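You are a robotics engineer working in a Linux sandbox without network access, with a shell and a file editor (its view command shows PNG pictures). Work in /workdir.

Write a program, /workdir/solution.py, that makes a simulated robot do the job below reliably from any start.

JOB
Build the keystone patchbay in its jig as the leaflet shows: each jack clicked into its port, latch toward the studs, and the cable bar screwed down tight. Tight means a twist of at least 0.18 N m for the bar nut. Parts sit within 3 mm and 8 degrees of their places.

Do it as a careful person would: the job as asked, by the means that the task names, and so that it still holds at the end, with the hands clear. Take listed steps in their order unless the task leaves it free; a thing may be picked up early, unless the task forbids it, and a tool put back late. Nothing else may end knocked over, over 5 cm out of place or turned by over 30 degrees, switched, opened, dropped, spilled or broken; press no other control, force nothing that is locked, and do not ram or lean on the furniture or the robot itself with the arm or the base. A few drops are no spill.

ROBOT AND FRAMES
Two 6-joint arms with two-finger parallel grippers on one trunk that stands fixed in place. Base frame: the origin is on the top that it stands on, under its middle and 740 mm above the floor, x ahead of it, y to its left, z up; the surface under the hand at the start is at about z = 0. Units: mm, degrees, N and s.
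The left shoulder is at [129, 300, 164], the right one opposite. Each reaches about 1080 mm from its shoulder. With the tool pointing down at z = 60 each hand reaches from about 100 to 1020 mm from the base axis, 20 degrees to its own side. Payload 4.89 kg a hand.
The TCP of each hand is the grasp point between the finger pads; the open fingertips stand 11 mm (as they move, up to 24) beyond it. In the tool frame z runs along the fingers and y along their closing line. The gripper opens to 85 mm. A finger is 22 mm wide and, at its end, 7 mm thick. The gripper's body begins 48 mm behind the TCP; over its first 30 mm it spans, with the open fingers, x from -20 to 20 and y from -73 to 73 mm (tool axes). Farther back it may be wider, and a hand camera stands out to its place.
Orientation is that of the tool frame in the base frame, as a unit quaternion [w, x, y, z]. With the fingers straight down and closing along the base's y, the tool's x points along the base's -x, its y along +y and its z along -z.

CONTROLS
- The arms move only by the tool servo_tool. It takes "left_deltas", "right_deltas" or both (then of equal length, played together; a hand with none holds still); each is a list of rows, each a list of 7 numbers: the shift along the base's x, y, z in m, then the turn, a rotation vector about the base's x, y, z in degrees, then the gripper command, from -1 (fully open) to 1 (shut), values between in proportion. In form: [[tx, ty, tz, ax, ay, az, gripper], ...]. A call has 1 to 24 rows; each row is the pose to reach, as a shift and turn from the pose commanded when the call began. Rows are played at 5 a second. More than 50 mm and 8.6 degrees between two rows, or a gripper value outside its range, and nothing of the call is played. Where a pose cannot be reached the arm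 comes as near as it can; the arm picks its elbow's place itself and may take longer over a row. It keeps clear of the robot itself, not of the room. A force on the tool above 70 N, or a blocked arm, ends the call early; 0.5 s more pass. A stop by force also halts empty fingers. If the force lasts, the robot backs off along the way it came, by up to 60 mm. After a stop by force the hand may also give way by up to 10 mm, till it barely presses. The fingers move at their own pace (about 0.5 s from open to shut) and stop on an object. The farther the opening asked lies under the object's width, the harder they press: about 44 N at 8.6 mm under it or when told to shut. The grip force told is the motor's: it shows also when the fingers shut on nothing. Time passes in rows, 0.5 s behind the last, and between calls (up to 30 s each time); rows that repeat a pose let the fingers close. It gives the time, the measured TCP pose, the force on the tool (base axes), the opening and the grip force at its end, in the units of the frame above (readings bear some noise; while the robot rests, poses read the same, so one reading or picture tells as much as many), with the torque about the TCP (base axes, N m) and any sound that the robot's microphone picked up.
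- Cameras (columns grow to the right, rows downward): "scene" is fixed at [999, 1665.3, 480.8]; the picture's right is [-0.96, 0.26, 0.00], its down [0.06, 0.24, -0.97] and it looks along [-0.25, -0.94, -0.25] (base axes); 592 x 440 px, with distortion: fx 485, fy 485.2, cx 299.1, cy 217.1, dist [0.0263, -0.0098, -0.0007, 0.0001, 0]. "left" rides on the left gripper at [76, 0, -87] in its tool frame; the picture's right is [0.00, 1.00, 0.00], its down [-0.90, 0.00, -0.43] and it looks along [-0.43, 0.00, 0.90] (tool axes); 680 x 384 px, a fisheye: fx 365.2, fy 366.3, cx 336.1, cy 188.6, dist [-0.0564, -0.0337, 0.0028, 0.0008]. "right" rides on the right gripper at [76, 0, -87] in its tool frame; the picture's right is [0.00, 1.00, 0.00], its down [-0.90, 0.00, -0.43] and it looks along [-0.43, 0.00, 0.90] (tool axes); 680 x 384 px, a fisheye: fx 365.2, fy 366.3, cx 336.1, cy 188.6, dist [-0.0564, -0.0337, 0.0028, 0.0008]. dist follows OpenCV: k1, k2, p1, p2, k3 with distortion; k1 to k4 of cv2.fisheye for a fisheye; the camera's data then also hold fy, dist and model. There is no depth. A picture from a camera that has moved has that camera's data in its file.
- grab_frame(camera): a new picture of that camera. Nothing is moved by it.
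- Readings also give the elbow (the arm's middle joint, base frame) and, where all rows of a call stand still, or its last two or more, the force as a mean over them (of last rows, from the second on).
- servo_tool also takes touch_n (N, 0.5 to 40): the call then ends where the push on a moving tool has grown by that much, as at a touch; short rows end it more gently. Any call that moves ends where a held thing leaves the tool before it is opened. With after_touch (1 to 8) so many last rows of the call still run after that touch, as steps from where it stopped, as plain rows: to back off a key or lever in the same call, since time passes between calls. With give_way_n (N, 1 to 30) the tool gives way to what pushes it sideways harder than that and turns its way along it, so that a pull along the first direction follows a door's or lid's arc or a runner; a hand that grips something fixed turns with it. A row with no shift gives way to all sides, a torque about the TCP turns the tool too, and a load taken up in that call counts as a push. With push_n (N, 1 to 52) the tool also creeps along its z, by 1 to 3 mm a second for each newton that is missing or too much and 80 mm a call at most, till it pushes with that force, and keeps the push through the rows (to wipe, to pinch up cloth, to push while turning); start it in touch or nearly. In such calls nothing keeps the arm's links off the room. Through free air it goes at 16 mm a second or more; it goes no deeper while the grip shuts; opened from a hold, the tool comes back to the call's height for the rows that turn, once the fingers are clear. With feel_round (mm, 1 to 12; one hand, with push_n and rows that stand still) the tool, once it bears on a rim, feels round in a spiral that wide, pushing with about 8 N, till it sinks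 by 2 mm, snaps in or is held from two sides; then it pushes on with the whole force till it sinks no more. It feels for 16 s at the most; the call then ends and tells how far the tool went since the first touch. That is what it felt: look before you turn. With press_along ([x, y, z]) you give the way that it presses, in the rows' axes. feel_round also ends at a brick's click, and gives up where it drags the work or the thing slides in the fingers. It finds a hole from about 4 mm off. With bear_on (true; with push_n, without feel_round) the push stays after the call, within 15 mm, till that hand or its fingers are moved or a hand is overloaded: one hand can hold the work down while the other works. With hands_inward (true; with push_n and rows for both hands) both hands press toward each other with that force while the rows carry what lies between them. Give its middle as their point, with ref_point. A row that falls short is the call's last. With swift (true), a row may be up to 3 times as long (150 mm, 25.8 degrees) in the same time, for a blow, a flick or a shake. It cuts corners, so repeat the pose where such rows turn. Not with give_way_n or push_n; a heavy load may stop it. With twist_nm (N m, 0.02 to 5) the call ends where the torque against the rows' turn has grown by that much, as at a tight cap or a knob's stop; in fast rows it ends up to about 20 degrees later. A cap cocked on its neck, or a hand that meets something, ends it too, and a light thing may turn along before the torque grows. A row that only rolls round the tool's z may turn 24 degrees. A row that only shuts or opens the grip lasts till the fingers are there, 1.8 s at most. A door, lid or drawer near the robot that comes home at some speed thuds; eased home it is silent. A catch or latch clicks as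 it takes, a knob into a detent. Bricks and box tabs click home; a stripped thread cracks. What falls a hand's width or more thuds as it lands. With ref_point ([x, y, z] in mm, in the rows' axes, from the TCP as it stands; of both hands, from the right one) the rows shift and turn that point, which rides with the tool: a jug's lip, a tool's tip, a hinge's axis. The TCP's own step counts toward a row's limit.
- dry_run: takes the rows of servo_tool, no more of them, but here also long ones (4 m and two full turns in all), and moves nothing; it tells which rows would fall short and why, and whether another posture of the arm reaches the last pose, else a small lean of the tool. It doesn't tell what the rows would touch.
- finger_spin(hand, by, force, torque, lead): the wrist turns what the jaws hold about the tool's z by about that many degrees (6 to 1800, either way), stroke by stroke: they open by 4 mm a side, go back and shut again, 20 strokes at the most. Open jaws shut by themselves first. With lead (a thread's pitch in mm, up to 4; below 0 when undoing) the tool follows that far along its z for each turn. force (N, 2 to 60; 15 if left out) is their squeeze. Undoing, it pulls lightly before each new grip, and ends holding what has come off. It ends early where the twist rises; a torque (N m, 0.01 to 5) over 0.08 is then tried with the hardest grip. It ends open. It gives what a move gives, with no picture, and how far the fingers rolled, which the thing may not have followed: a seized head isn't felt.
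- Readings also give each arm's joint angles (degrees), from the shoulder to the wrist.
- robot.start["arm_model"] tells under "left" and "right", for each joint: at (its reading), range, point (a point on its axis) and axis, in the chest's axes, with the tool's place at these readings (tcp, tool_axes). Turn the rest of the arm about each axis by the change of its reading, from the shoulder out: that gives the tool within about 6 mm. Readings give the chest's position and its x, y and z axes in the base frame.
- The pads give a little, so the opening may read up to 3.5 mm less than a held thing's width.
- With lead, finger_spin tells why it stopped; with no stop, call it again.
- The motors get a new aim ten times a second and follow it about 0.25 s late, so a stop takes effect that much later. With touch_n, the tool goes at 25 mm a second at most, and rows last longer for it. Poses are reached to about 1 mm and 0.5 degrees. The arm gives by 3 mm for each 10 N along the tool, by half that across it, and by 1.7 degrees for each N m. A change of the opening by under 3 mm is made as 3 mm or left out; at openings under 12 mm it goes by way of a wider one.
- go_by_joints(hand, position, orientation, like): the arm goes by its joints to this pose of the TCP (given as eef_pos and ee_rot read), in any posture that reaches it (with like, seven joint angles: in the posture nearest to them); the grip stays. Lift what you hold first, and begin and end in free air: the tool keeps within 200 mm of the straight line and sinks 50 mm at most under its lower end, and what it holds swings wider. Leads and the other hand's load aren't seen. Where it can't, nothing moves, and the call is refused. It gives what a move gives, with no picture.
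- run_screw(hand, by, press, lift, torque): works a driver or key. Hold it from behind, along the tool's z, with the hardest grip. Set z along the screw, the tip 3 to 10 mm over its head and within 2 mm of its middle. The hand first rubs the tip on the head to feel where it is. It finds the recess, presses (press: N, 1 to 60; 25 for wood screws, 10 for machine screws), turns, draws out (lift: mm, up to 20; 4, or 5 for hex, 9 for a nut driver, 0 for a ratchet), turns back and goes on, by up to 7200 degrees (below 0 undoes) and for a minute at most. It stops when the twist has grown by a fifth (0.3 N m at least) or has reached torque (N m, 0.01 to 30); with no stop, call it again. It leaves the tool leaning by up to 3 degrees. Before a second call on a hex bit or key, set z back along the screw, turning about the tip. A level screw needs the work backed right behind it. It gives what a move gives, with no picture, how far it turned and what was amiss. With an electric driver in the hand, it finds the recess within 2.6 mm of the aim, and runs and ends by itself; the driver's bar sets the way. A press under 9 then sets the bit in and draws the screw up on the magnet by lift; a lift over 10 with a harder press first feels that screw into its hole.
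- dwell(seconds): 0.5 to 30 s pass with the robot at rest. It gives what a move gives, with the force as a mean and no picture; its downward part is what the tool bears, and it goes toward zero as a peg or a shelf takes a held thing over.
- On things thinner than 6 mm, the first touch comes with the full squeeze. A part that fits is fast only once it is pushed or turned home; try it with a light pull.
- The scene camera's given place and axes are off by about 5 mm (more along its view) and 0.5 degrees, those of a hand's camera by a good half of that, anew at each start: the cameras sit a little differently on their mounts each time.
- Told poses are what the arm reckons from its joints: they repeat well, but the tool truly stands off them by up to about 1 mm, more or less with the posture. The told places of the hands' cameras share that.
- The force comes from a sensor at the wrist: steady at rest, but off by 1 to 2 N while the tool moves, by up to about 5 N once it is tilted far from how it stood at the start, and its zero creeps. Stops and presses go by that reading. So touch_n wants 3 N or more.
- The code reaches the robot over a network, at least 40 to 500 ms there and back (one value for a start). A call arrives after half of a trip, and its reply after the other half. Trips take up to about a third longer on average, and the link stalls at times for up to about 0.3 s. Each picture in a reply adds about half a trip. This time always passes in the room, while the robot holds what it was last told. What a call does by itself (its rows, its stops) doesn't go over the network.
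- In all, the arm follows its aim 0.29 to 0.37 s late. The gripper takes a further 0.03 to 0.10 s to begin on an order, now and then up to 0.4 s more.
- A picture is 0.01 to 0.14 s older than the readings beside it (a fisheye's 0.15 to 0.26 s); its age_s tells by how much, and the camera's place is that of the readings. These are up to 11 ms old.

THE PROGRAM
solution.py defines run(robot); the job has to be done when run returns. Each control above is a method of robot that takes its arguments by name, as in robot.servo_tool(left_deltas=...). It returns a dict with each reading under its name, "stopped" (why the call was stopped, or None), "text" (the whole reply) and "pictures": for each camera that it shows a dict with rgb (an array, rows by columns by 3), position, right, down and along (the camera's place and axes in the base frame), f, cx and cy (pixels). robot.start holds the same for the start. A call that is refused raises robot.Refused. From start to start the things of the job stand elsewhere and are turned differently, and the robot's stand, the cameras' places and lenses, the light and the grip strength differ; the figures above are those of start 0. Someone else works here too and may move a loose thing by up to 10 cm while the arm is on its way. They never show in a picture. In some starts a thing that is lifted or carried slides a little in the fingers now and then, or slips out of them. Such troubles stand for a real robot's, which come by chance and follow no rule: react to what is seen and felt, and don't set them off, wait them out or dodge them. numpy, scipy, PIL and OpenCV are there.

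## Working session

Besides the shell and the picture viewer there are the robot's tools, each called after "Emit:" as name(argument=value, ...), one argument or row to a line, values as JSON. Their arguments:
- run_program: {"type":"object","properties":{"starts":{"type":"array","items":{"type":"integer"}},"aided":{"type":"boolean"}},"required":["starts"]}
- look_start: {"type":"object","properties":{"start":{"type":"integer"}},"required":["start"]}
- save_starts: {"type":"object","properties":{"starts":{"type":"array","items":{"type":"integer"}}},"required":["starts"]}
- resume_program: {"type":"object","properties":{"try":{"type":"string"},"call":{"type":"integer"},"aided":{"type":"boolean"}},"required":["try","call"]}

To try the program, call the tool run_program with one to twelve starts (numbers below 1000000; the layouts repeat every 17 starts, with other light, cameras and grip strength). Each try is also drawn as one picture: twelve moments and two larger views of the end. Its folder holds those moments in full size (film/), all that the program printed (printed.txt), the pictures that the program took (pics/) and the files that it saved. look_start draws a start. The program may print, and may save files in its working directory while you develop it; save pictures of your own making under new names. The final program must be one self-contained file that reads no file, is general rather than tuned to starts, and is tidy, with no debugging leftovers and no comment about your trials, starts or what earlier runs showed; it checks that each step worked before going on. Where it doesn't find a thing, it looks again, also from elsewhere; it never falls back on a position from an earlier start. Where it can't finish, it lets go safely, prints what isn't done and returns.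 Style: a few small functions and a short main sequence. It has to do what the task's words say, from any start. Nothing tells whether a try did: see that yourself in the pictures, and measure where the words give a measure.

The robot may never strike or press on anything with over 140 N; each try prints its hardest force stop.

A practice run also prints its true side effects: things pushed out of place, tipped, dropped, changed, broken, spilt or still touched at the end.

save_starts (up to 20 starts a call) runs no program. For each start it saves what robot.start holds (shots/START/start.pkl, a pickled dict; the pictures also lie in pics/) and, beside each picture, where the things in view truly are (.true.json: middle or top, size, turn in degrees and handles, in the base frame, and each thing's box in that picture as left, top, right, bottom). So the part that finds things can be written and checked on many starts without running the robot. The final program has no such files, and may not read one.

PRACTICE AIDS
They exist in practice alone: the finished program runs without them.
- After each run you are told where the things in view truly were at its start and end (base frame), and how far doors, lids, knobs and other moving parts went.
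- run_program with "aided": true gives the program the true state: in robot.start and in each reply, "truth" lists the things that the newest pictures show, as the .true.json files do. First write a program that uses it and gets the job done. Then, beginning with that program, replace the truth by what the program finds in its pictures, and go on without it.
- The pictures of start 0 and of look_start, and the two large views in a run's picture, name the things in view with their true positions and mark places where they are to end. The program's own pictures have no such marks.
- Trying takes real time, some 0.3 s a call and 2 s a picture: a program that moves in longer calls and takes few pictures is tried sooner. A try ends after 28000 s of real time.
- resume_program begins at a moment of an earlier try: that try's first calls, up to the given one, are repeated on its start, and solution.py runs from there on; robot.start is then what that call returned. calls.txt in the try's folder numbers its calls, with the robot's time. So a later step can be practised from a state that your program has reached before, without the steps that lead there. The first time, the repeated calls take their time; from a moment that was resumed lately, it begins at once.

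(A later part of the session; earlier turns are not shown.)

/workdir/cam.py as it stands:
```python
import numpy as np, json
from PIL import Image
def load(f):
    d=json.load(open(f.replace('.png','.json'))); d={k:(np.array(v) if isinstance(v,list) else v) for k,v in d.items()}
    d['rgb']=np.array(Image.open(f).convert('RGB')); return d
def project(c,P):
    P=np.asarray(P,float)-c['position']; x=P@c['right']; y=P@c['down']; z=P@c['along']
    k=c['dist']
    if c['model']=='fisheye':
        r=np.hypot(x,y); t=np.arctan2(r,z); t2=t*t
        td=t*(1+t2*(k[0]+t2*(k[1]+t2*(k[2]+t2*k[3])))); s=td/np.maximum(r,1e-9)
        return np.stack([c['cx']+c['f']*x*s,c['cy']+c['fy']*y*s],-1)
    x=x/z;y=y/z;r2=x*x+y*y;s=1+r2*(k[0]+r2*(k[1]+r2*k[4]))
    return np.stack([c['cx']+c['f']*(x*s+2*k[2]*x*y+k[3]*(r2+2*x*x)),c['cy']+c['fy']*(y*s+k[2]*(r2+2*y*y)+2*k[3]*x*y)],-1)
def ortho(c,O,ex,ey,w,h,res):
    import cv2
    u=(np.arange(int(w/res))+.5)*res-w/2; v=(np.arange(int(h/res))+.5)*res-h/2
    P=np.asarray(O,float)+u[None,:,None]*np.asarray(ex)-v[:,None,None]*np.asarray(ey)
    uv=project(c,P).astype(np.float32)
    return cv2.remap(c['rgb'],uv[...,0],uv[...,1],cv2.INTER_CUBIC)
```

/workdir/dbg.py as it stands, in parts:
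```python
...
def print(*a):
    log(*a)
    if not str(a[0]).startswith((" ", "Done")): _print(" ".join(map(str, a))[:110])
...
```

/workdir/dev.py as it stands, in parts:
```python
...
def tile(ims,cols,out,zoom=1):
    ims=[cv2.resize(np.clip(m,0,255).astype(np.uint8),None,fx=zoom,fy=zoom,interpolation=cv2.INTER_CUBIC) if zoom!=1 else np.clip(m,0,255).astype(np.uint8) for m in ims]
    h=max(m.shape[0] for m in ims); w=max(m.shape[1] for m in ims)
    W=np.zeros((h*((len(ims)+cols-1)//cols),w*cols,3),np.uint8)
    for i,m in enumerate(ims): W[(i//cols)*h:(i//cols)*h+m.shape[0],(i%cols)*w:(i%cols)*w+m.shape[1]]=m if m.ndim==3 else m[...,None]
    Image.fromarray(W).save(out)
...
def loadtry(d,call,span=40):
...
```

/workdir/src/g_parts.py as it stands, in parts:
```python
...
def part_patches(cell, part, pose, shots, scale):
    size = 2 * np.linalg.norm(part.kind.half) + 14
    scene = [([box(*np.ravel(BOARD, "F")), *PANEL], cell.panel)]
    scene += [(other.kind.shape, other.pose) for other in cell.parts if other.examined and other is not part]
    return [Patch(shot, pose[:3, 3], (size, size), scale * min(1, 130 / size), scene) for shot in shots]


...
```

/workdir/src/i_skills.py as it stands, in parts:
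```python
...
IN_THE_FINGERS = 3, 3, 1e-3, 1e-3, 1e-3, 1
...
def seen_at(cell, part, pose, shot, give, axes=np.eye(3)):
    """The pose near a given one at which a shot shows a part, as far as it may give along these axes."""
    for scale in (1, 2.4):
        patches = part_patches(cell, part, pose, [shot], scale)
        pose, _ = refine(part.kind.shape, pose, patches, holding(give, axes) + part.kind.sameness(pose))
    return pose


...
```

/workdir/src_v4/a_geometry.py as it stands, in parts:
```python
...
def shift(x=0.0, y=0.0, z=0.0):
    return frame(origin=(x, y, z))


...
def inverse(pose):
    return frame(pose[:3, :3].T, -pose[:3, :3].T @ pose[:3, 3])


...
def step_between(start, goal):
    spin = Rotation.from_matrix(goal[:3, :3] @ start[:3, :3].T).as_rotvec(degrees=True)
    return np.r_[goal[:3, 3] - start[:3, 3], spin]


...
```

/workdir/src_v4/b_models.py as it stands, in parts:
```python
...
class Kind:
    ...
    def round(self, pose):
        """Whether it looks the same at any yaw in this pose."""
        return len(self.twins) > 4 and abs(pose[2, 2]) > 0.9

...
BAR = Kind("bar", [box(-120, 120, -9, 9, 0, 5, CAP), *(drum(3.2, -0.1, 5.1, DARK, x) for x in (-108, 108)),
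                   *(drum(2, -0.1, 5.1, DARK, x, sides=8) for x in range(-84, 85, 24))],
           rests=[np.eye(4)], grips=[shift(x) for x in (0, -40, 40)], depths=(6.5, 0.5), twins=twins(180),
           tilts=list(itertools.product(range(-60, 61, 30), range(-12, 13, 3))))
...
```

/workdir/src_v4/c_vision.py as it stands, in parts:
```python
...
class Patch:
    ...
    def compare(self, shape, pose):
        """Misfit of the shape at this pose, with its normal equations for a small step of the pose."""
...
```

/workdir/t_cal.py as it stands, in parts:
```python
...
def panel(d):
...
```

```bash
cd /workdir && cat src/c_vision.py; cat dbg.py; cat dev.py; cat mkresume.py; cat lg.sh ll.sh; cat drops.py inj.py
```

```text
# ---------------------------------------------------------------- pictures

class Shot:
    """One picture of a hand camera, with the true camera pose as far as it is known."""

    def __init__(self, picture, arm, rods):
        self.lens, self.arm, self.gap = picture, arm, arm.gap
        self.rgb = picture["rgb"].astype(np.float32)
        axes = np.array([picture["right"], picture["down"], picture["along"]], float).T
        self.told = frame(Rotation.from_matrix(axes).as_matrix(), picture["position"])
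        self.tool = self.told @ inverse(CAMERA_MOUNT)
        self.blockers = np.vstack([placed(hand_balls(round(self.gap)), self.tool) + (0, 0, 0, 3), rod_balls(rods)])

    @property
    def pose(self):
        return self.told @ self.arm.mount_error

    def project(self, points):
        x, y, z = np.moveaxis(carry(inverse(self.pose), points), -1, 0)
        radius = np.maximum(np.hypot(x, y), 1e-9)
        angle = np.minimum(np.arctan2(radius, z), 1.15)
        bent = angle * np.polyval([*self.lens["dist"][::-1], 1], angle ** 2) / radius
        return np.stack([self.lens["cx"] + self.lens["f"] * x * bent,
                         self.lens["cy"] + self.lens["fy"] * y * bent], -1).astype(np.float32)

    def sample(self, points, blur=0.0):
        """The colours at a grid of points, and which of them lie in the picture."""
        pixels = self.project(points)
        size = np.array(self.rgb.shape[1::-1])
        inside = ((pixels > 1) & (pixels < size - 2)).all(-1)
        inside &= np.linalg.norm(pixels - size / 2, axis=-1) < 0.48 * size[0]
        rgb = cv2.GaussianBlur(self.rgb, (0, 0), blur) if blur > 0.3 else self.rgb
        return cv2.remap(rgb, pixels, None, cv2.INTER_LINEAR, borderMode=cv2.BORDER_REPLICATE), inside

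    def top_view(self, points):
        """The colours at a grid of points, and which of them are in the picture and not behind the robot."""
        rgb, inside = self.sample(points)
        toward, radius = self.blockers[:, :3] - self.pose[:3, 3], self.blockers[:, 3]
        tangent = np.sqrt(np.maximum((toward ** 2).sum(1) - radius ** 2, 0))
        hidden = unit(points[::4, ::4] - self.pose[:3, 3]) @ toward[tangent > radius].T > tangent[tangent > radius]
        return rgb, inside & (cv2.resize(hidden.any(-1).astype(np.float32), inside.shape[::-1]) == 0)


def cast(eye, rays, shape, pose):
    """Depth, face number and paint of what each ray hits first on a shape."""
    start, ways = carry(inverse(pose), eye), (pose[:3, :3].T @ rays.T).astype(np.float32)
    depth = np.full(len(rays), np.inf, np.float32)
    face, paint = np.zeros(len(rays), int), np.full(len(rays), OTHER)
    for number, piece in enumerate(shape):
        toward = (piece.middle - start).astype(np.float32)
        least = np.sqrt(toward @ toward - piece.radius ** 2) if toward @ toward > piece.radius ** 2 else -np.inf
        near = np.flatnonzero(toward @ ways > least)
        room = (piece.offsets - piece.normals @ start).astype(np.float32)
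        if not len(near) or room.min() >= 0:
            continue
        rate = (piece.normals / (room[:, None] + 1e-9)).astype(np.float32) @ ways[:, near]
        front = np.flatnonzero(room < 0)
        enter = rate[front].min(0)
        hit = (enter > np.maximum(rate[room >= 0].max(0), 1e-9)) & (enter * depth[near] > 1)
        near = near[hit]
        depth[near], paint[near] = 1 / enter[hit], piece.paint
        face[near] = 32 * number + front[rate[front][:, hit].argmin(0)]
    return depth, face, paint


class Patch:
    """A window of a shot, redrawn as a pinhole picture about a point, to compare shapes with."""

    def __init__(self, shot, centre, size, scale, scene=(), right=None):
        self.eye, self.scale = shot.pose[:3, 3], scale
        along = unit(centre - self.eye)
        down = unit(np.cross(along, shot.pose[:3, 0] if right is None else right))
        self.axes = np.array([np.cross(down, along), down, along]).T
        self.range = np.linalg.norm(centre - self.eye)
        self.focal = scale * self.range
        width, height = (int(side * scale) for side in size)
        self.size = height, width
        rows, columns = np.mgrid[:height, :width]
        self.grid = np.stack([columns - (width - 1) / 2, rows - (height - 1) / 2, 0 * rows + self.focal], -1)
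        zoom = self.focal / shot.lens["f"]
        self.rgb, self.inside = shot.sample(self.eye + self.grid @ self.axes.T, 0.6 / zoom)
        self.blur = np.hypot(LENS_BLUR * zoom, 0.7)
        dither = np.stack([(columns * 0.755 + rows * 0.57) % 1, (columns * 0.57 + rows * 0.755 + 0.5) % 1,
                           0 * rows + 0.5], -1) - 0.5
        self.rays = unit((self.grid + dither).reshape(-1, 3) @ self.axes.T)
        self.depth, self.face = np.full(len(self.rays), 1e4, np.float32), np.zeros(len(self.rays), int)
        for number, (shape, pose) in enumerate([(finger_shape(shot.gap), shot.tool), *scene]):
            depth, face, _ = cast(self.eye, self.rays, shape, pose)
            nearer = depth < self.depth
            self.depth[nearer], self.face[nearer] = depth[nearer], face[nearer] + 4096 * (number + 1)

    def draw(self, shape, pose):
        """Depth (infinite off the shape), face number and paint per pixel, with the scene around it."""
        depth, face, paint = cast(self.eye, self.rays, shape, pose)
        seen = depth < self.depth + 3
        maps = np.where(seen, depth, np.inf), np.where(seen, face + 1, self.face), np.where(seen, paint, OTHER)
        return [m.reshape(self.size) for m in maps]

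    def shade(self, face):
        """The picture that fits best if the colour varies smoothly within each face."""
        _, face = np.unique(face, return_inverse=True)
        face, cell = face.reshape(self.size), max(2.5 * self.scale, 3)
        rows, columns = np.mgrid[:self.size[0], :self.size[1]] / cell + 1
        high, wide = int(rows.max()) + 3, int(columns.max()) + 3
        slot = ((face * high + (rows + 0.5).astype(int)) * wide + (columns + 0.5).astype(int)).ravel()
        rim = cv2.morphologyEx(face.astype(np.float32), cv2.MORPH_GRADIENT, np.ones((3, 3))) > 0
        weight = (np.exp(-5 * cv2.GaussianBlur(rim.astype(np.float32), (0, 0), self.blur)) * self.inside).ravel()

        def gather(values):
            sums = np.bincount(slot, weight * values, (face.max() + 1) * high * wide).reshape(-1, high, wide)
            return ndimage.gaussian_filter(sums, (0, 1.2, 1.2), mode="constant", truncate=3)

        total, fitted = gather(1.0) + 1e-6, np.zeros_like(self.rgb)
        lookup = np.stack([columns, rows + face * high], -1).astype(np.float32)
        for _ in range(2):
            rest = (self.rgb - fitted).reshape(-1, 3)
            atlas = np.stack([gather(channel) / total for channel in rest.T], -1).reshape(-1, wide, 3)
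            sharp = cv2.remap(atlas.astype(np.float32), lookup, None, cv2.INTER_LINEAR)
            fitted += cv2.GaussianBlur(sharp, (0, 0), self.blur)
        return fitted

    def misfits(self, shape, pose):
        """The misfit on and about a shape at this pose: with it in the scene, and without it."""
        depth, face, _ = self.draw(shape, pose)
        near = ndimage.binary_dilation(depth < np.inf, iterations=6) & self.inside
        errors = (self.rgb - self.shade(faces) for faces in (face, self.face))
        return [np.log1p((error ** 2).sum(-1) / MISFIT_SCALE ** 2)[near].sum() for error in errors]

    def compare(self, shape, pose):
        """Misfit of the shape at this pose, with its normal equations for a small step of the pose."""
        depth, face, _ = self.draw(shape, pose)
        fitted = self.shade(face)
        error = self.rgb - fitted
        squared = (error ** 2).sum(-1) / MISFIT_SCALE ** 2
        misfit = np.log1p(squared)[self.inside].sum() / self.scale ** 2
        reach = 2 * int(2 * self.blur) + 1
        depth = cv2.erode(np.minimum(depth, 1e4), np.ones((reach, reach)))
        used = (depth < np.minimum(self.depth.reshape(self.size) + 8, 1e4)) & self.inside
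        local = unit(self.grid[used]) * depth[used, None]
        d_row, d_column = (g[used] * self.focal / local[:, 2:] for g in np.gradient(fitted, axis=(0, 1)))
        d_along = -(d_column * local[:, :1] + d_row * local[:, 1:2]) / local[:, 2:]
        by_shift = -np.stack([d_column, d_row, d_along], -1) @ self.axes.T
        lever = local @ self.axes.T + self.eye - pose[:3, 3]
        slope = np.concatenate([by_shift, np.radians(np.cross(lever[:, None], by_shift))], -1).reshape(-1, 6)
        weighted = slope.T * np.repeat(1 / (1 + squared[used] / 4), 3) / (MISFIT_SCALE * self.scale) ** 2
        return misfit, weighted @ slope, weighted @ error[used].ravel()


def holding(give, axes=np.eye(3)):
    """The stiffness that lets a pose give by about so many mm and degrees along and about these axes."""
    both = np.kron(np.eye(2), axes)
    return both @ np.diag(1 / np.square(give)) @ both.T


def refine(shape, start, patches, stiffness, rounds=12):
    """The pose near start at which a shape fits the patches best, and the misfit there."""
    pose = start
    for _ in range(rounds):
        misfit, normal, pull = map(sum, zip(*(patch.compare(shape, pose) for patch in patches)))
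        step = 1.3 * np.linalg.solve(normal + stiffness, pull - stiffness @ step_between(start, pose))
        pose = nudged(pose, step)
        if np.abs(step).max() < 0.06:
            break
    return pose, misfit


import pickle, time, traceback
np.set_printoptions(suppress=True, precision=1, linewidth=200)
LOG = open("log.txt", "w"); STATE = dict(calls=0, t=0, truth=None, shots=[], depth=0, marks=[])
_print = print
def log(*a): _print(f"{STATE['calls']:4d} {STATE['t']:6.0f} " + " " * STATE["depth"], *a, file=LOG, flush=True)
def print(*a):
    log(*a)
    if not str(a[0]).startswith((" ", "Done")): _print(" ".join(map(str, a))[:110])
class Proxy:
    def __init__(s, r): s.r, s.start, s.Refused = r, r.start, r.Refused
    def __getattr__(s, n):
        def call(**k):
            STATE["calls"] += 1
            try: out = getattr(s.r, n)(**k)
            except s.Refused as e: log("refused", n, e); raise
            STATE["t"] = out.get("time_s", STATE["t"])
            if n == "grab_frame": STATE["truth"] = out.get("truth")
            heard = [l for l in out["text"].split("\n") if "heard" in l or l.startswith("hardest") and l != STATE.get("hardest")]
            for l in heard:
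                if l.startswith("hardest"): STATE["hardest"] = l; _print(l)
            opts = {a: b for a, b in k.items() if "deltas" not in a}
            if n not in ("dry_run", "grab_frame") and (heard or out.get("stopped") or opts):
                h = k.get("hand") or [a for a in k if "deltas" in a][0][:-7]
                log(" ", n[:6], opts, "z", out[h + "_eef_pos"][2], "F", out[h + "_wrist_force"], "Tz", out[h + "_wrist_torque"][2], "gap", out[h + "_finger_gap"], ("touch" if "as was asked" in str(out.get("stopped")) else str(out.get("stopped") or "")[:150]), *heard)
            return out
        return call
def truth_near(pose):
    T = [t for t in STATE["truth"] or [] if "centre" in t]
    if not T: return ""
    t = min(T, key=lambda t: np.linalg.norm(np.subtract(t["centre"], pose[:3, 3])))
    return f"| {t['name']} true-est {np.subtract(t['centre'], pose[:3, 3])} tilt {t.get('tilt')} est {np.degrees(np.arccos(np.clip(pose[2, 2], -1, 1))):.0f}"
def loc(cell, pose): return carry(inverse(cell.panel), pose[:3, 3])
def wrap(name, after):
    f = globals()[name]
    def g(*a, **k):
        out = f(*a, **k); after(out, *a, **k); return out
    globals()[name] = g
_shoot = Cell.shoot
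def shoot(s, arm):
    shot = _shoot(s, arm)
    STATE["shots"].append(dict(call=STATE["calls"], name=arm.name, gap=arm.gap, pose=arm.pose, joints=[(a.name, a.joints) for a in s.arms], truth=STATE["truth"], grasp=arm.grasp,
        part=arm.part and (arm.part.kind.name, arm.part.colour), lens={k: v for k, v in shot.lens.items() if k != "rgb"}))
    if arm.part: log("held", f"gap {arm.gap}", truth_near(arm.held()))
    return shot
Cell.shoot = shoot
def _moved(m, cell, *a):
    lean = lambda P: round(np.degrees(np.arccos(min(1, -(P @ m.grasp)[2, 2]))))
    log("MOVE", m.part.colour, m.arm.name, loc(cell, m.start), "->", "seat" if m.final else loc(cell, m.end), "lean", lean(m.start), lean(m.end), "width", round(m.part.kind.width(m.grasp), 1), "CRAMPED" * bool(m.opening - m.part.kind.width(m.grasp) < 10))
wrap("next_move", _moved)
wrap("seen_panel", lambda p, cell, *a: log("panel", step_between(cell.panel, p @ cell.panel)))
wrap("examine", lambda ok, cell, part, *a, **k: log("examine", part.colour, ok, loc(cell, part.pose), "flat" if part.flat else "LEANING", truth_near(part.pose)))
wrap("seen_at", lambda pose, cell, part, start, *a, **k: log("seen_at", step_between(start, pose), truth_near(pose)))
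wrap("spot_parts", lambda _, cell, *a, **k: log("spotted", [(p.colour, *loc(cell, p.pose)[:2].round().astype(int).tolist(), round(float(p.score), 2)) for p in cell.parts if not p.fitted]))
wrap("calibrate", lambda _, cell, arm, *a: log("calibrated", arm.name, step_between(np.eye(4), arm.mount_error), cell.panel[:2, 3], round(heading(cell.panel[:, 0]), 2)))
def snapshot(cell, tag):
    STATE["marks"].append(dict(call=STATE["calls"], tag=tag, panel=cell.panel, order=[a.name for a in cell.arms], arms={a.name: (a.mount_error, a.wood, a.aim, a.opening, a.tare) for a in cell.arms},
        parts=[(p.kind.name, p.colour, p.pose, p.score, p.examined, p.flat, p.fitted) for p in cell.parts]))
    pickle.dump((STATE["shots"], STATE["marks"]), open("data.pkl", "wb"))
_locate = locate
def locate(cell, seat):
    STATE["cell"] = cell; snapshot(cell, seat.name); log("LOCATE", seat.name); return _locate(cell, seat)
_run = run
def run(robot):
    t0 = time.time()
    try: (resume if "RESUME" in globals() else _run)(Proxy(robot))
    except SystemExit: pass
    except Exception: log(traceback.format_exc()); _print(traceback.format_exc()[-700:])
    if "cell" in STATE: snapshot(STATE["cell"], "end")
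    _print("sim", STATE["t"], "real", round(time.time() - t0), "calls", STATE["calls"])

def resume(robot):
    import base64
    m, model = pickle.loads(base64.b64decode(RESUME)); robot.start = dict(model, **robot.start); cell = Cell(robot); STATE["calls"] = m["call"]
    cell.panel = m["panel"]; cell.arms.sort(key=lambda a: m["order"].index(a.name))
    for a in cell.arms: a.mount_error, a.wood, a.aim, a.opening, a.tare = m["arms"][a.name]
    for n, c, pose, score, ex, flat, fit in m["parts"]:
        p = Part({k.name: k for k in (JACK, NUT, SPACER, BAR)}[n], c, pose, score); p.examined, p.flat, p.fitted = ex, flat, fit; cell.parts.append(p)
    to_do = list(seats()); k = [s.name for s in to_do].index(m["tag"])
    build(cell, globals().get("PICK", lambda x: x)(to_do[k:]))
import os, glob, pickle, json, time
exec(''.join(open(f).read() for f in sorted(glob.glob('/workdir/src/*.py'))))
from PIL import Image
import cam
np.set_printoptions(suppress=True,precision=2,linewidth=200)
class FakeArm:
    def __init__(s): s.gap=85.; s.mount_error=np.eye(4)
def tile(ims,cols,out,zoom=1):
    ims=[cv2.resize(np.clip(m,0,255).astype(np.uint8),None,fx=zoom,fy=zoom,interpolation=cv2.INTER_CUBIC) if zoom!=1 else np.clip(m,0,255).astype(np.uint8) for m in ims]
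    h=max(m.shape[0] for m in ims); w=max(m.shape[1] for m in ims)
    W=np.zeros((h*((len(ims)+cols-1)//cols),w*cols,3),np.uint8)
    for i,m in enumerate(ims): W[(i//cols)*h:(i//cols)*h+m.shape[0],(i%cols)*w:(i%cols)*w+m.shape[1]]=m if m.ndim==3 else m[...,None]
    Image.fromarray(W).save(out)
def loadshot(f,A):
    d=pickle.load(open(f,'rb')); A.gap=d['gap']; return Shot(d['lens'],A,TRUNK)
def adj(s,P):
    R=s.pose[:3,:3]; lever=P[:3,3]-s.pose[:3,3]
    J=np.zeros((6,12)); J[:,:6]=np.eye(6); J[:3,6:9]=-R; J[3:,9:]=-R; J[:3,9:]=np.radians(np.cross(lever,R.T)).T
    return J
def fitdims(D,keys,model,P,ps,gain=1.3,h=.3):
    def res(d):
        S=model(d); return np.concatenate([((p.rgb-p.shade(p.draw(S,Q)[1]))*p.inside[...,None]).ravel() for p,Q in zip(ps,P)])
    r=res(D); w=1/(1+(r/20)**2); J=np.array([(res(dict(D,**{k:D[k]+h}))-res(dict(D,**{k:D[k]-h})))/(2*h) for k in keys])
    d=-np.linalg.solve((J*w)@J.T+1e3*np.eye(len(J)),(J*w)@r)
    for k,v in zip(keys,d): D[k]=round(float(D[k]+gain*np.clip(v,-.7,.7)),2)
def outline(p,S,J,gain=1.3,z=2):
    f=p.draw(S,J)[1]; im=cv2.resize(np.clip(p.rgb*gain,0,255),None,fx=z,fy=z,interpolation=cv2.INTER_CUBIC)
    f=cv2.resize(cv2.medianBlur(f.astype(np.float32),3),None,fx=z,fy=z,interpolation=cv2.INTER_NEAREST)
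    e=np.zeros(f.shape,bool); e[1:]|=f[1:]!=f[:-1]; e[:,1:]|=f[:,1:]!=f[:,:-1]; im[e]=im[e]*.4+np.array([0,255,0])*.6; return im
def big(im,z=2): return cv2.resize(np.clip(im,0,255),None,fx=z,fy=z,interpolation=cv2.INTER_CUBIC)
class FakeRobot:
    class Refused(Exception): pass
    def __init__(s):
        s.start=pickle.load(open('/workdir/shots/0/start.pkl','rb'))
def loadrun(d):
    P,T,_,_,out=pickle.load(open(d+'/data.pkl','rb')); cell=Cell(FakeRobot()); arms={a.name:a for a in cell.arms}; S={}
    for k,v in out.items():
        for n,j in v['joints']: arms[n].joints=j
        arms[v['name']].gap=v['gap']; S[k]=Shot(v['lens'],arms[v['name']],TRUNK+[r for a in cell.arms for r in a.skeleton(a.joints)[1][:6]]); S[k].joints=v['joints']
    cell.panel=P
    return cell,P,T,S
def ortho(s,P,z=17,res=1,xs=(-520,520),ys=(-200,300)):
    g=np.stack(np.meshgrid(np.arange(*xs,res),np.arange(*ys,res)[::-1],[z]),-1)[:,:,0]
    rgb,ins=s.sample(carry(P,g)); return rgb*ins[...,None]
def loadcal(r):
    cell,P,T,S=loadrun(r); C=pickle.load(open('/workdir/cal.pkl','rb'))
    for a in cell.arms: a.mount_error,cell.panel,a.wood=C[r,a.name]
    return cell,P,T,S
RUNS=sorted(glob.glob('runs/01[89]_*'))
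KINDN={k.name:k for k in (JACK,NUT,SPACER,BAR)}
def restore(cell,m):
    cell.panel=m['panel']; cell.arms.sort(key=lambda a:m['order'].index(a.name)); cell.parts=[]
    for a in cell.arms: a.mount_error,a.wood,a.aim,a.opening,a.tare=m['arms'][a.name]
    for n,c,pose,score,ex,flat,fit in m['parts']:
        p=Part(KINDN[n],c,pose,score); p.examined,p.flat,p.fitted=ex,flat,fit; cell.parts.append(p)
def loadtry(d,call,span=40):
    shots,marks=pickle.load(open(d+'/data.pkl','rb')); cell=Cell(FakeRobot()); restore(cell,([m for m in marks if m['call']<=call] or marks)[-1 if marks[0]['call']<=call else 0]); arms={a.name:a for a in cell.arms}; S={}
    files=sorted((f for f in glob.glob(d+'/pics/*.png') if '/000_' not in f),key=lambda f:int(os.path.basename(f).split('_')[0]))
    for v,f in zip(shots[::-1],files[::-1]):
        assert v['name'] in f
        if abs(v['call']-call)>span: continue
        for n,j in v['joints']: arms[n].joints=j
        arms[v['name']].gap=v['gap']; s=S[v['call']]=Shot(dict(v['lens'],rgb=np.array(Image.open(f).convert('RGB'))),arms[v['name']],TRUNK+[r for a in cell.arms for r in a.skeleton(a.joints)[1][:6]]); s.v=v
    for v in shots:
        if v['call']<=call:
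            for n,j in v['joints']: arms[n].joints=j
    return cell,S
def local(cell,p): return carry(inverse(cell.panel),p)
import pickle,sys,base64,os
d,call=sys.argv[1],int(sys.argv[2]); marks=pickle.load(open(f'runs/{d}/data.pkl','rb'))[1]
m=[m for m in marks if m['call']<=call and m['tag']!='end'][-1]; st=pickle.load(open('shots/0/start.pkl','rb'))
open('res.py','w').write('\nRESUME=%r\n'%base64.b64encode(pickle.dumps((m,{'arm_model':st['arm_model']})))+(f'PICK=lambda x:{sys.argv[3]}\n' if len(sys.argv)>3 else ''))
os.system('./build.sh dbg.py res.py '+os.environ.get('EXTRA','')); print('resume',d,'at call',m['call'],m['tag'])
#!/bin/bash
# context of the troubles in a run: lg.sh run [before] [after]
grep -B${2:-8} -A${3:-6} "Trouble\|Traceback" runs/$1/log.txt | cut -c1-${4:-210} | sed 's/; the commanded pose is now the measured one//'
#!/bin/bash
cut -c1-${1:-220} runs/$(ls runs | tail -1)/log.txt | sed 's/; the commanded pose is now the measured one//'
CHANCE = dict(jack=0.3, spacer=0.5, bar=0.5, nut=0.5)

NAMES = {"jack": "panel jack", "spacer": "spacer tube", "nut": "bar nut", "bar": "cable bar"}
INJ = dict(n=collections.Counter(), rng=None)
_take = take
def take(cell, move):
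    _take(cell, move)
    tag, arm = STATE["marks"][-1]["tag"], move.arm
    rng = INJ["rng"] = INJ["rng"] or np.random.default_rng(int(abs(move.start[:3, 3].sum()) * 1000))
    if INJ["n"][tag] >= 2 or rng.random() > CHANCE[move.part.kind.name]: return
    INJ["n"][tag] += 1
    a, b = (shift(z=HOVER) @ p @ arm.grasp for p in (move.start, move.end))
    arm.rise(HOVER)
    for t in (min(rng.uniform(-0.1, 1.4), 1), 1, 0):
        try: cell.go(arm, nudged(a, step_between(a, b) * max(t, 0) + np.r_[rng.normal(0, 8, 2), rng.uniform(0, 50), rng.normal(0, 4, 3)])); break
        except Trouble as e:
            if "left the tool" in str(e): raise
    at = loc(cell, arm.held()); arm.grip(arm.gap + 14); arm.grip(0); cell.shoot(arm)
    raise Trouble(f"INJECTED at {at.round()}")
_locate2 = locate
def locate(cell, seat):
    part = _locate2(cell, seat)
    T = [t for t in STATE["truth"] if t["name"] == NAMES[seat.kind.name]]
    if not T or min(np.linalg.norm(t["centre"] - part.pose[:3, 3]) for t in T) > 4: log("Trouble FALSE FIND", part, loc(cell, part.pose))
    return part
def build(cell, to_do):
    for seat in to_do[:]:
        if install(cell, seat): print(f"Done: {seat.name}."); to_do.remove(seat)
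        elif seat.kind is not JACK: break
    cell.park(cell.arms[0])
```

```bash
cd /workdir && tail -40 runs/044_start47/log.txt | cut -c1-260; tail -8 runs/044_start47/calls.txt | cut -c1-900
```

```text
 841   1610  held gap 25.5 | bar nut true-est [ 1.5 -0.  -0.6] tilt 0 est 0
 841   1610  seen_at [ 0.5  0.3 -0.  -0.  -0.  -0. ] | bar nut true-est [ 1.1 -0.4 -0.6] tilt 0 est 0
 841   1610  panel [ 3.3  0.3 -0.   0.   0.   0.4]
 845   1618    servo_ {'touch_n': 4} z 89.7 F [0.7, 0.2, -0.8] Tz 0.03 gap 25.5 touch
 846   1618  refused servo_tool row 1 steps farther than a row can; nothing moved
 846   1618  Traceback (most recent call last):
  File "solution.py", line 1726, in run
    try: (resume if "RESUME" in globals() else _run)(Proxy(robot))
         ~~~~~~~~~~~~~~~~~~~~~~~~~~~~~~~~~~~~~~~~~~~^^^^^^^^^^^^^^
  File "solution.py", line 1655, in run
    build(cell, to_do)
    ~~~~~^^^^^^^^^^^^^
  File "solution.py", line 1768, in build
    if install(cell, seat): print(f"Done: {seat.name}."); to_do.remove(seat)
       ~~~~~~~^^^^^^^^^^^^
  File "solution.py", line 1633, in install
    if advance(cell, seat):
       ~~~~~~~^^^^^^^^^^^^
  File "solution.py", line 1619, in advance
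    fit(cell, move, seat)
    ~~~^^^^^^^^^^^^^^^^^^
  File "solution.py", line 1593, in fit
    seat.fit(cell, move.arm, seat, line_up(cell, move.arm, seat, move.end))
    ~~~~~~~~^^^^^^^^^^^^^^^^^^^^^^^^^^^^^^^^^^^^^^^^^^^^^^^^^^^^^^^^^^^^^^^
  File "solution.py", line 1550, in screw_down
    if arm.servo([rolled(roll, -(roll + STROKE) / 360 * PITCH) for roll in rolls[1:]], twist_nm=0.2):
       ~~~~~~~~~^^^^^^^^^^^^^^^^^^^^^^^^^^^^^^^^^^^^^^^^^^^^^^^^^^^^^^^^^^^^^^^^^^^^^^^^^^^^^^^^^^^^
  File "solution.py", line 575, in servo
    self.read(self.robot.servo_tool(**{self.name + "_deltas": self.rows(poses)}, **options))
              ~~~~~~~~~~~~~~~~~~~~~^^^^^^^^^^^^^^^^^^^^^^^^^^^^^^^^^^^^^^^^^^^^^^^^^^^^^^^^
  File "solution.py", line 1675, in call
    try: out = getattr(s.r, n)(**k)
               ~~~~~~~~~~~~~~~^^^^^
           ~~~~~~~~~~~~^^
Refused: row 1 steps farther than a row can; nothing moved

838 1607.6 s servo_tool
839 1607.8 s dry_run
840 1609.5 s servo_tool
841 1609.6 s grab_frame
842 1611.9 s servo_tool
843 1613.0 s servo_tool
844 1615.9 s servo_tool
845 1617.8 s servo_tool
```

```bash
cd /workdir && awk '$1>=1090 && $1<=1230' runs/044_start49/log.txt | cut -c1-240
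```

```text
1090   2180  held gap 18.0 | cable bar true-est [ 0.6  0.  -0. ] tilt 0 est 180
1090   2180  seen_at [ 0.3 -0.1 -0.  -0.   0.  -0. ] | cable bar true-est [0.3 0.1 0.4] tilt 0 est 180
1096   2188  held gap 0.0 | keystone panel true-est [ -8.3  13.9 -92.2] tilt 0 est 176
1098   2191  Trouble with the cable bar on the spacers: INJECTED at [  3.  17. 127.].
1098   2191  LOCATE the cable bar on the spacers
1104   2198  examine steel False [123.1 -25.9  31.6] LEANING | spacer tube true-est [ 39.4 -15.9   2.3] tilt 0 est 0
1104   2198  examine white True [ 3.9 72.3 10.6] flat | cable bar true-est [0.8 0.6 0.4] tilt 0 est 0
1104   2198  MOVE white right [ 3.9 72.3 10.6] -> seat lean 0 0 width 18.0 
1108   2231  seen_at [ 0.2  0.  -0.  -0.   0.   0. ] | cable bar true-est [0.5 0.6 0.4] tilt 0 est 180
1110   2236    servo_ {'touch_n': 6} z 34.5 F [-0.8, -1.2, 1.5] Tz -0.01 gap 33.6 
1113   2241  Trouble with the cable bar on the spacers: the white bar is not in the fingers as it should be.
1113   2241  LOCATE the cable bar on the spacers
1119   2248  examine white True [ 2.3 74.5 10.6] flat | cable bar true-est [0.1 0.1 0.4] tilt 0 est 0
1119   2248  MOVE white right [ 2.3 74.5 10.6] -> seat lean 0 0 width 18.0 
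1123   2279  seen_at [ 0.4  0.1 -0.  -0.   0.  -0. ] | cable bar true-est [-0.3 -0.   0.4] tilt 0 est 0
1125   2284    servo_ {'touch_n': 6} z 34.0 F [-1.0, -1.3, 1.0] Tz 0.0 gap 34.1 
1127   2286  held gap 18.0 | cable bar true-est [-0.3 -0.2  0.5] tilt 0 est 0
1127   2286  seen_at [-0.8 -0.4 -0.  -0.  -0.   0. ] | cable bar true-est [0.6 0.2 0.4] tilt 0 est 0
1131   2291  held gap 18.0 | cable bar true-est [ 1.3 -0.1  0.6] tilt 0 est 0
1131   2291  seen_at [ 3.3  3.1 -0.   0.  -0.  -0. ] | cable bar true-est [-2.1 -3.2  0.6] tilt 0 est 0
1136   2300    servo_ {'touch_n': 4} z 34.1 F [-2.5, -2.9, 6.0] Tz -0.05 gap 18.0 touch
1138   2303  Trouble with the cable bar on the spacers: the white bar has slid in the fingers.
1138   2303  LOCATE the cable bar on the spacers
1144   2310  examine white True [ 1.4 74.9 10.6] flat | cable bar true-est [ 0.2 -0.3  0.4] tilt 0 est 0
1144   2310  MOVE white right [ 1.4 74.9 10.6] -> seat lean 0 0 width 18.0 
1148   2342  seen_at [-0.2  0.  -0.  -0.   0.  -0. ] | cable bar true-est [ 0.4 -0.3  0.4] tilt 0 est 0
1150   2348    servo_ {'touch_n': 6} z 34.3 F [-1.1, -1.2, 1.4] Tz -0.01 gap 34.3 
1152   2349  held gap 18.0 | cable bar true-est [0.1 0.7 0.3] tilt 0 est 0
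1152   2349  seen_at [-0.5 -0.  -0.  -0.  -0.   0. ] | cable bar true-est [0.6 0.7 0.4] tilt 0 est 0
1156   2353  held gap 18.0 | cable bar true-est [ 1.6  0.1 -0.4] tilt 0 est 0
1156   2353  seen_at [ 2.5  2.1 -0.   0.  -0.  -0.1] | cable bar true-est [-0.9 -2.  -0.4] tilt 0 est 0
1161   2363    servo_ {'touch_n': 4} z 34.2 F [-0.5, -1.6, 1.4] Tz -0.03 gap 18.0 touch
1163   2366  Trouble with the cable bar on the spacers: the white bar has slid in the fingers.
1163   2366  LOCATE the cable bar on the spacers
1169   2373  examine white True [ 0.4 74.9 10.6] flat | cable bar true-est [0.5 0.  0.4] tilt 0 est 0
1169   2373  MOVE white right [ 0.4 74.9 10.6] -> seat lean 0 0 width 18.0 
1173   2408  seen_at [ 0.1  0.2 -0.  -0.   0.  -0.1] | cable bar true-est [ 0.4 -0.1  0.4] tilt 0 est 180
1175   2414    servo_ {'touch_n': 6} z 34.3 F [-0.9, -0.8, 0.7] Tz -0.01 gap 34.1 
1177   2415  held gap 18.0 | cable bar true-est [ 0.2 -0.   0.3] tilt 0 est 180
1177   2415  seen_at [-0.7  0.  -0.  -0.  -0.   0.1] | cable bar true-est [ 0.9 -0.1  0.4] tilt 0 est 180
1181   2420  held gap 18.0 | cable bar true-est [ 1.  -0.6  0. ] tilt 0 est 180
1181   2420  seen_at [ 2.   1.3 -0.   0.  -0.  -0.1] | cable bar true-est [-1.  -1.9  0. ] tilt 0 est 180
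1186   2428    servo_ {'touch_n': 4} z 34.1 F [-0.6, -1.2, 1.0] Tz 0.0 gap 18.0 touch
1188   2431  Trouble with the cable bar on the spacers: the white bar has slid in the fingers.
1188   2431  LOCATE the cable bar on the spacers
1194   2438  examine white True [ 0.1 75.1 10.6] flat | cable bar true-est [ 0.1 -0.1  0.4] tilt 0 est 0
1194   2438  MOVE white right [ 0.1 75.1 10.6] -> seat lean 0 0 width 18.0 
1199   2474  seen_at [ 0.3  0.2 -0.   0.  -0.   0. ] | cable bar true-est [-0.2 -0.3  0.4] tilt 0 est 180
1201   2479    servo_ {'touch_n': 6} z 34.3 F [-1.1, -0.7, 1.4] Tz 0.0 gap 34.1 
1203   2481  held gap 18.0 | cable bar true-est [-0.  -0.6  0.3] tilt 0 est 180
1203   2481  seen_at [ 0.5 -0.1 -0.  -0.  -0.  -0.2] | cable bar true-est [-0.5 -0.5  0.4] tilt 0 est 180
1207   2486  held gap 18.0 | cable bar true-est [0.2 0.1 0.1] tilt 0 est 180
1207   2486  seen_at [ 0.1  0.3 -0.  -0.   0.   0. ] | cable bar true-est [ 0.  -0.2  0.1] tilt 0 est 180
1207   2486  panel [ 2.9  2.2 -0.   0.  -0.  -0.3]
1210   2492    servo_ {'touch_n': 7} z 88.3 F [-1.6, -2.3, 3.7] Tz -0.02 gap 18.0 touch
1211   2497    servo_ {'push_n': 10, 'feel_round': 3} z 77.2 F [-1.6, -1.1, 2.5] Tz -0.01 gap 18.0 stopped in row 6 (right hand): it sank and bears again, or is held from two sides; the commanded pose is now the measured one
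1212   2498    servo_ {'touch_n': 10} z 77.2 F [-2.2, -1.9, 7.6] Tz -0.16 gap 18.0 
1215   2502  panel [ 2.3  0.7  0.  -0.   0.   0.3]
1215   2502  Done: the cable bar on the spacers.
1215   2502  LOCATE the nut on stud 1
1221   2513  examine yellow True [152.3 200.8  15.6] flat | bar nut true-est [0.1 0.5 0.4] tilt 0 est 0
1221   2513  MOVE yellow left [152.3 200.8  15.6] -> seat lean 0 0 width 26.2 
1229   2534  seen_at [-0.7 -0.2  0.   0.   0.  -0. ] | bar nut true-est [0.8 0.7 0.4] tilt 0 est 0
```

```bash
cd /workdir && cat > t_bar.py <<'E'
from dev import *
ims=[]
for call in (1127,1131,1156,1207):
    cell,S=loadtry('runs/044_start49',call,0); s=S[call]; v=s.v
    part=[p for p in cell.parts if p.kind is BAR][0]; cell.parts.remove(part)
    ims.append(s.rgb)
    if call==1127: continue
    held=v['pose']@inverse(v['grasp'])
    T=[t for t in v['truth'] if t['name'] in('cable bar','keystone panel')]
    print(call,[(t['name'],t['centre'],t.get('turn')) for t in T], cell.panel[:3,3], held[:3,3])
    for scale in (1,2.4):
        ps=part_patches(cell,part,held,[s],scale)
        print(scale,ps[0].size,[round(ps[0].compare(BAR.shape,held@shift(d))[0]) for d in range(-6,7)])
    print(step_between(held,seen_at(cell,part,held,s,IN_THE_FINGERS,v['pose'][:3,:3])))
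tile(ims,2,'v/bar.png')
E
OMP_NUM_THREADS=1 python3 t_bar.py; grep -B12 -A6 "slid" runs/043_start56/log.txt | cut -c1-200
```

```text
1131 [('cable bar', [309.0, 366.0, 114.0], None), ('keystone panel', [299.0, 376.0, 35.0], None)] [297.65 376.04   0.  ] [307.72 366.09 113.4 ]
1 (130, 130) [29276, 29129, 28903, 28721, 28558, 28391, 28207, 28275, 28184, 28441, 28557, 28665, 28785]
2.4 (311, 311) [14850, 14793, 14710, 14652, 14645, 14541, 14323, 14333, 14495, 14615, 14702, 14746, 14832]
[ 3.33  3.07 -0.    0.   -0.   -0.01]
1156 [('cable bar', [309.0, 366.0, 113.0], None), ('keystone panel', [299.0, 376.0, 35.0], None)] [297.65 376.04   0.  ] [307.4  365.9  113.36]
1 (130, 130) [28298, 28176, 27934, 27749, 27552, 27414, 27310, 27475, 27386, 27674, 27798, 27894, 28042]
2.4 (311, 311) [14209, 14168, 14101, 14043, 14014, 13870, 13728, 13847, 13973, 14077, 14129, 14194, 14270]
[ 2.46  2.06 -0.01  0.   -0.   -0.06]
1207 [('cable bar', [308.0, 366.0, 113.0], None), ('keystone panel', [299.0, 376.0, 35.0], None)] [297.65 376.04   0.  ] [307.85 365.91 112.86]
1 (130, 130) [27970, 27777, 27597, 27261, 27068, 26987, 26866, 26971, 27189, 27294, 27467, 27458, 27498]
2.4 (311, 311) [14502, 14406, 14345, 14273, 14125, 13915, 13723, 13833, 14069, 14229, 14353, 14467, 14548]
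[ 0.12  0.28 -0.   -0.    0.    0.02]
 506   1105    servo_ {'touch_n': 6} z 26.6 F [1.1, -1.4, -2.3] Tz -0.18 gap 41.3 
 512   1118    servo_ {'touch_n': 4} z 44.7 F [-2.3, 0.3, 2.2] Tz -0.21 gap 24.8 touch
 514   1122  LOCATE the white jack in port 5
 520   1130  examine white True [-89.7  72.8  23.7] flat 
 520   1130  MOVE white right [-89.7  72.8  23.7] -> seat lean 0 0 width 24.6 
 528   1152  seen_at [-0.1 -0.3 -0.  -0.   0.   0.2] 
 530   1158    servo_ {'touch_n': 6} z 46.4 F [0.4, -1.4, 1.6] Tz 0.02 gap 41.6 
 532   1159  held gap 24.8 
 532   1159  seen_at [-0.   0.2  0.   0.  -0.   1.5] 
 536   1164  held gap 24.3 
 536   1164  seen_at [ 0.8  0.9 -0.  -0.   0.   5.8] 
 541   1173    servo_ {'touch_n': 4} z 46.3 F [-0.1, -0.8, 2.2] Tz 0.0 gap 24.3 touch
 543   1177  Trouble with the white jack in port 5: the white jack has slid in the fingers.
 543   1177  LOCATE the white jack in port 5
 549   1184  examine white True [-91.6  76.6  23.7] flat 
 549   1184  MOVE white right [-91.6  76.6  23.7] -> seat lean 0 0 width 24.6 
 553   1192  seen_at [-0.3 -0.2 -0.  -0.   0.   0.4] 
 555   1198    servo_ {'touch_n': 6} z 46.5 F [0.7, -1.2, 2.1] Tz 0.03 gap 40.8 
 557   1200  held gap 24.8 
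```

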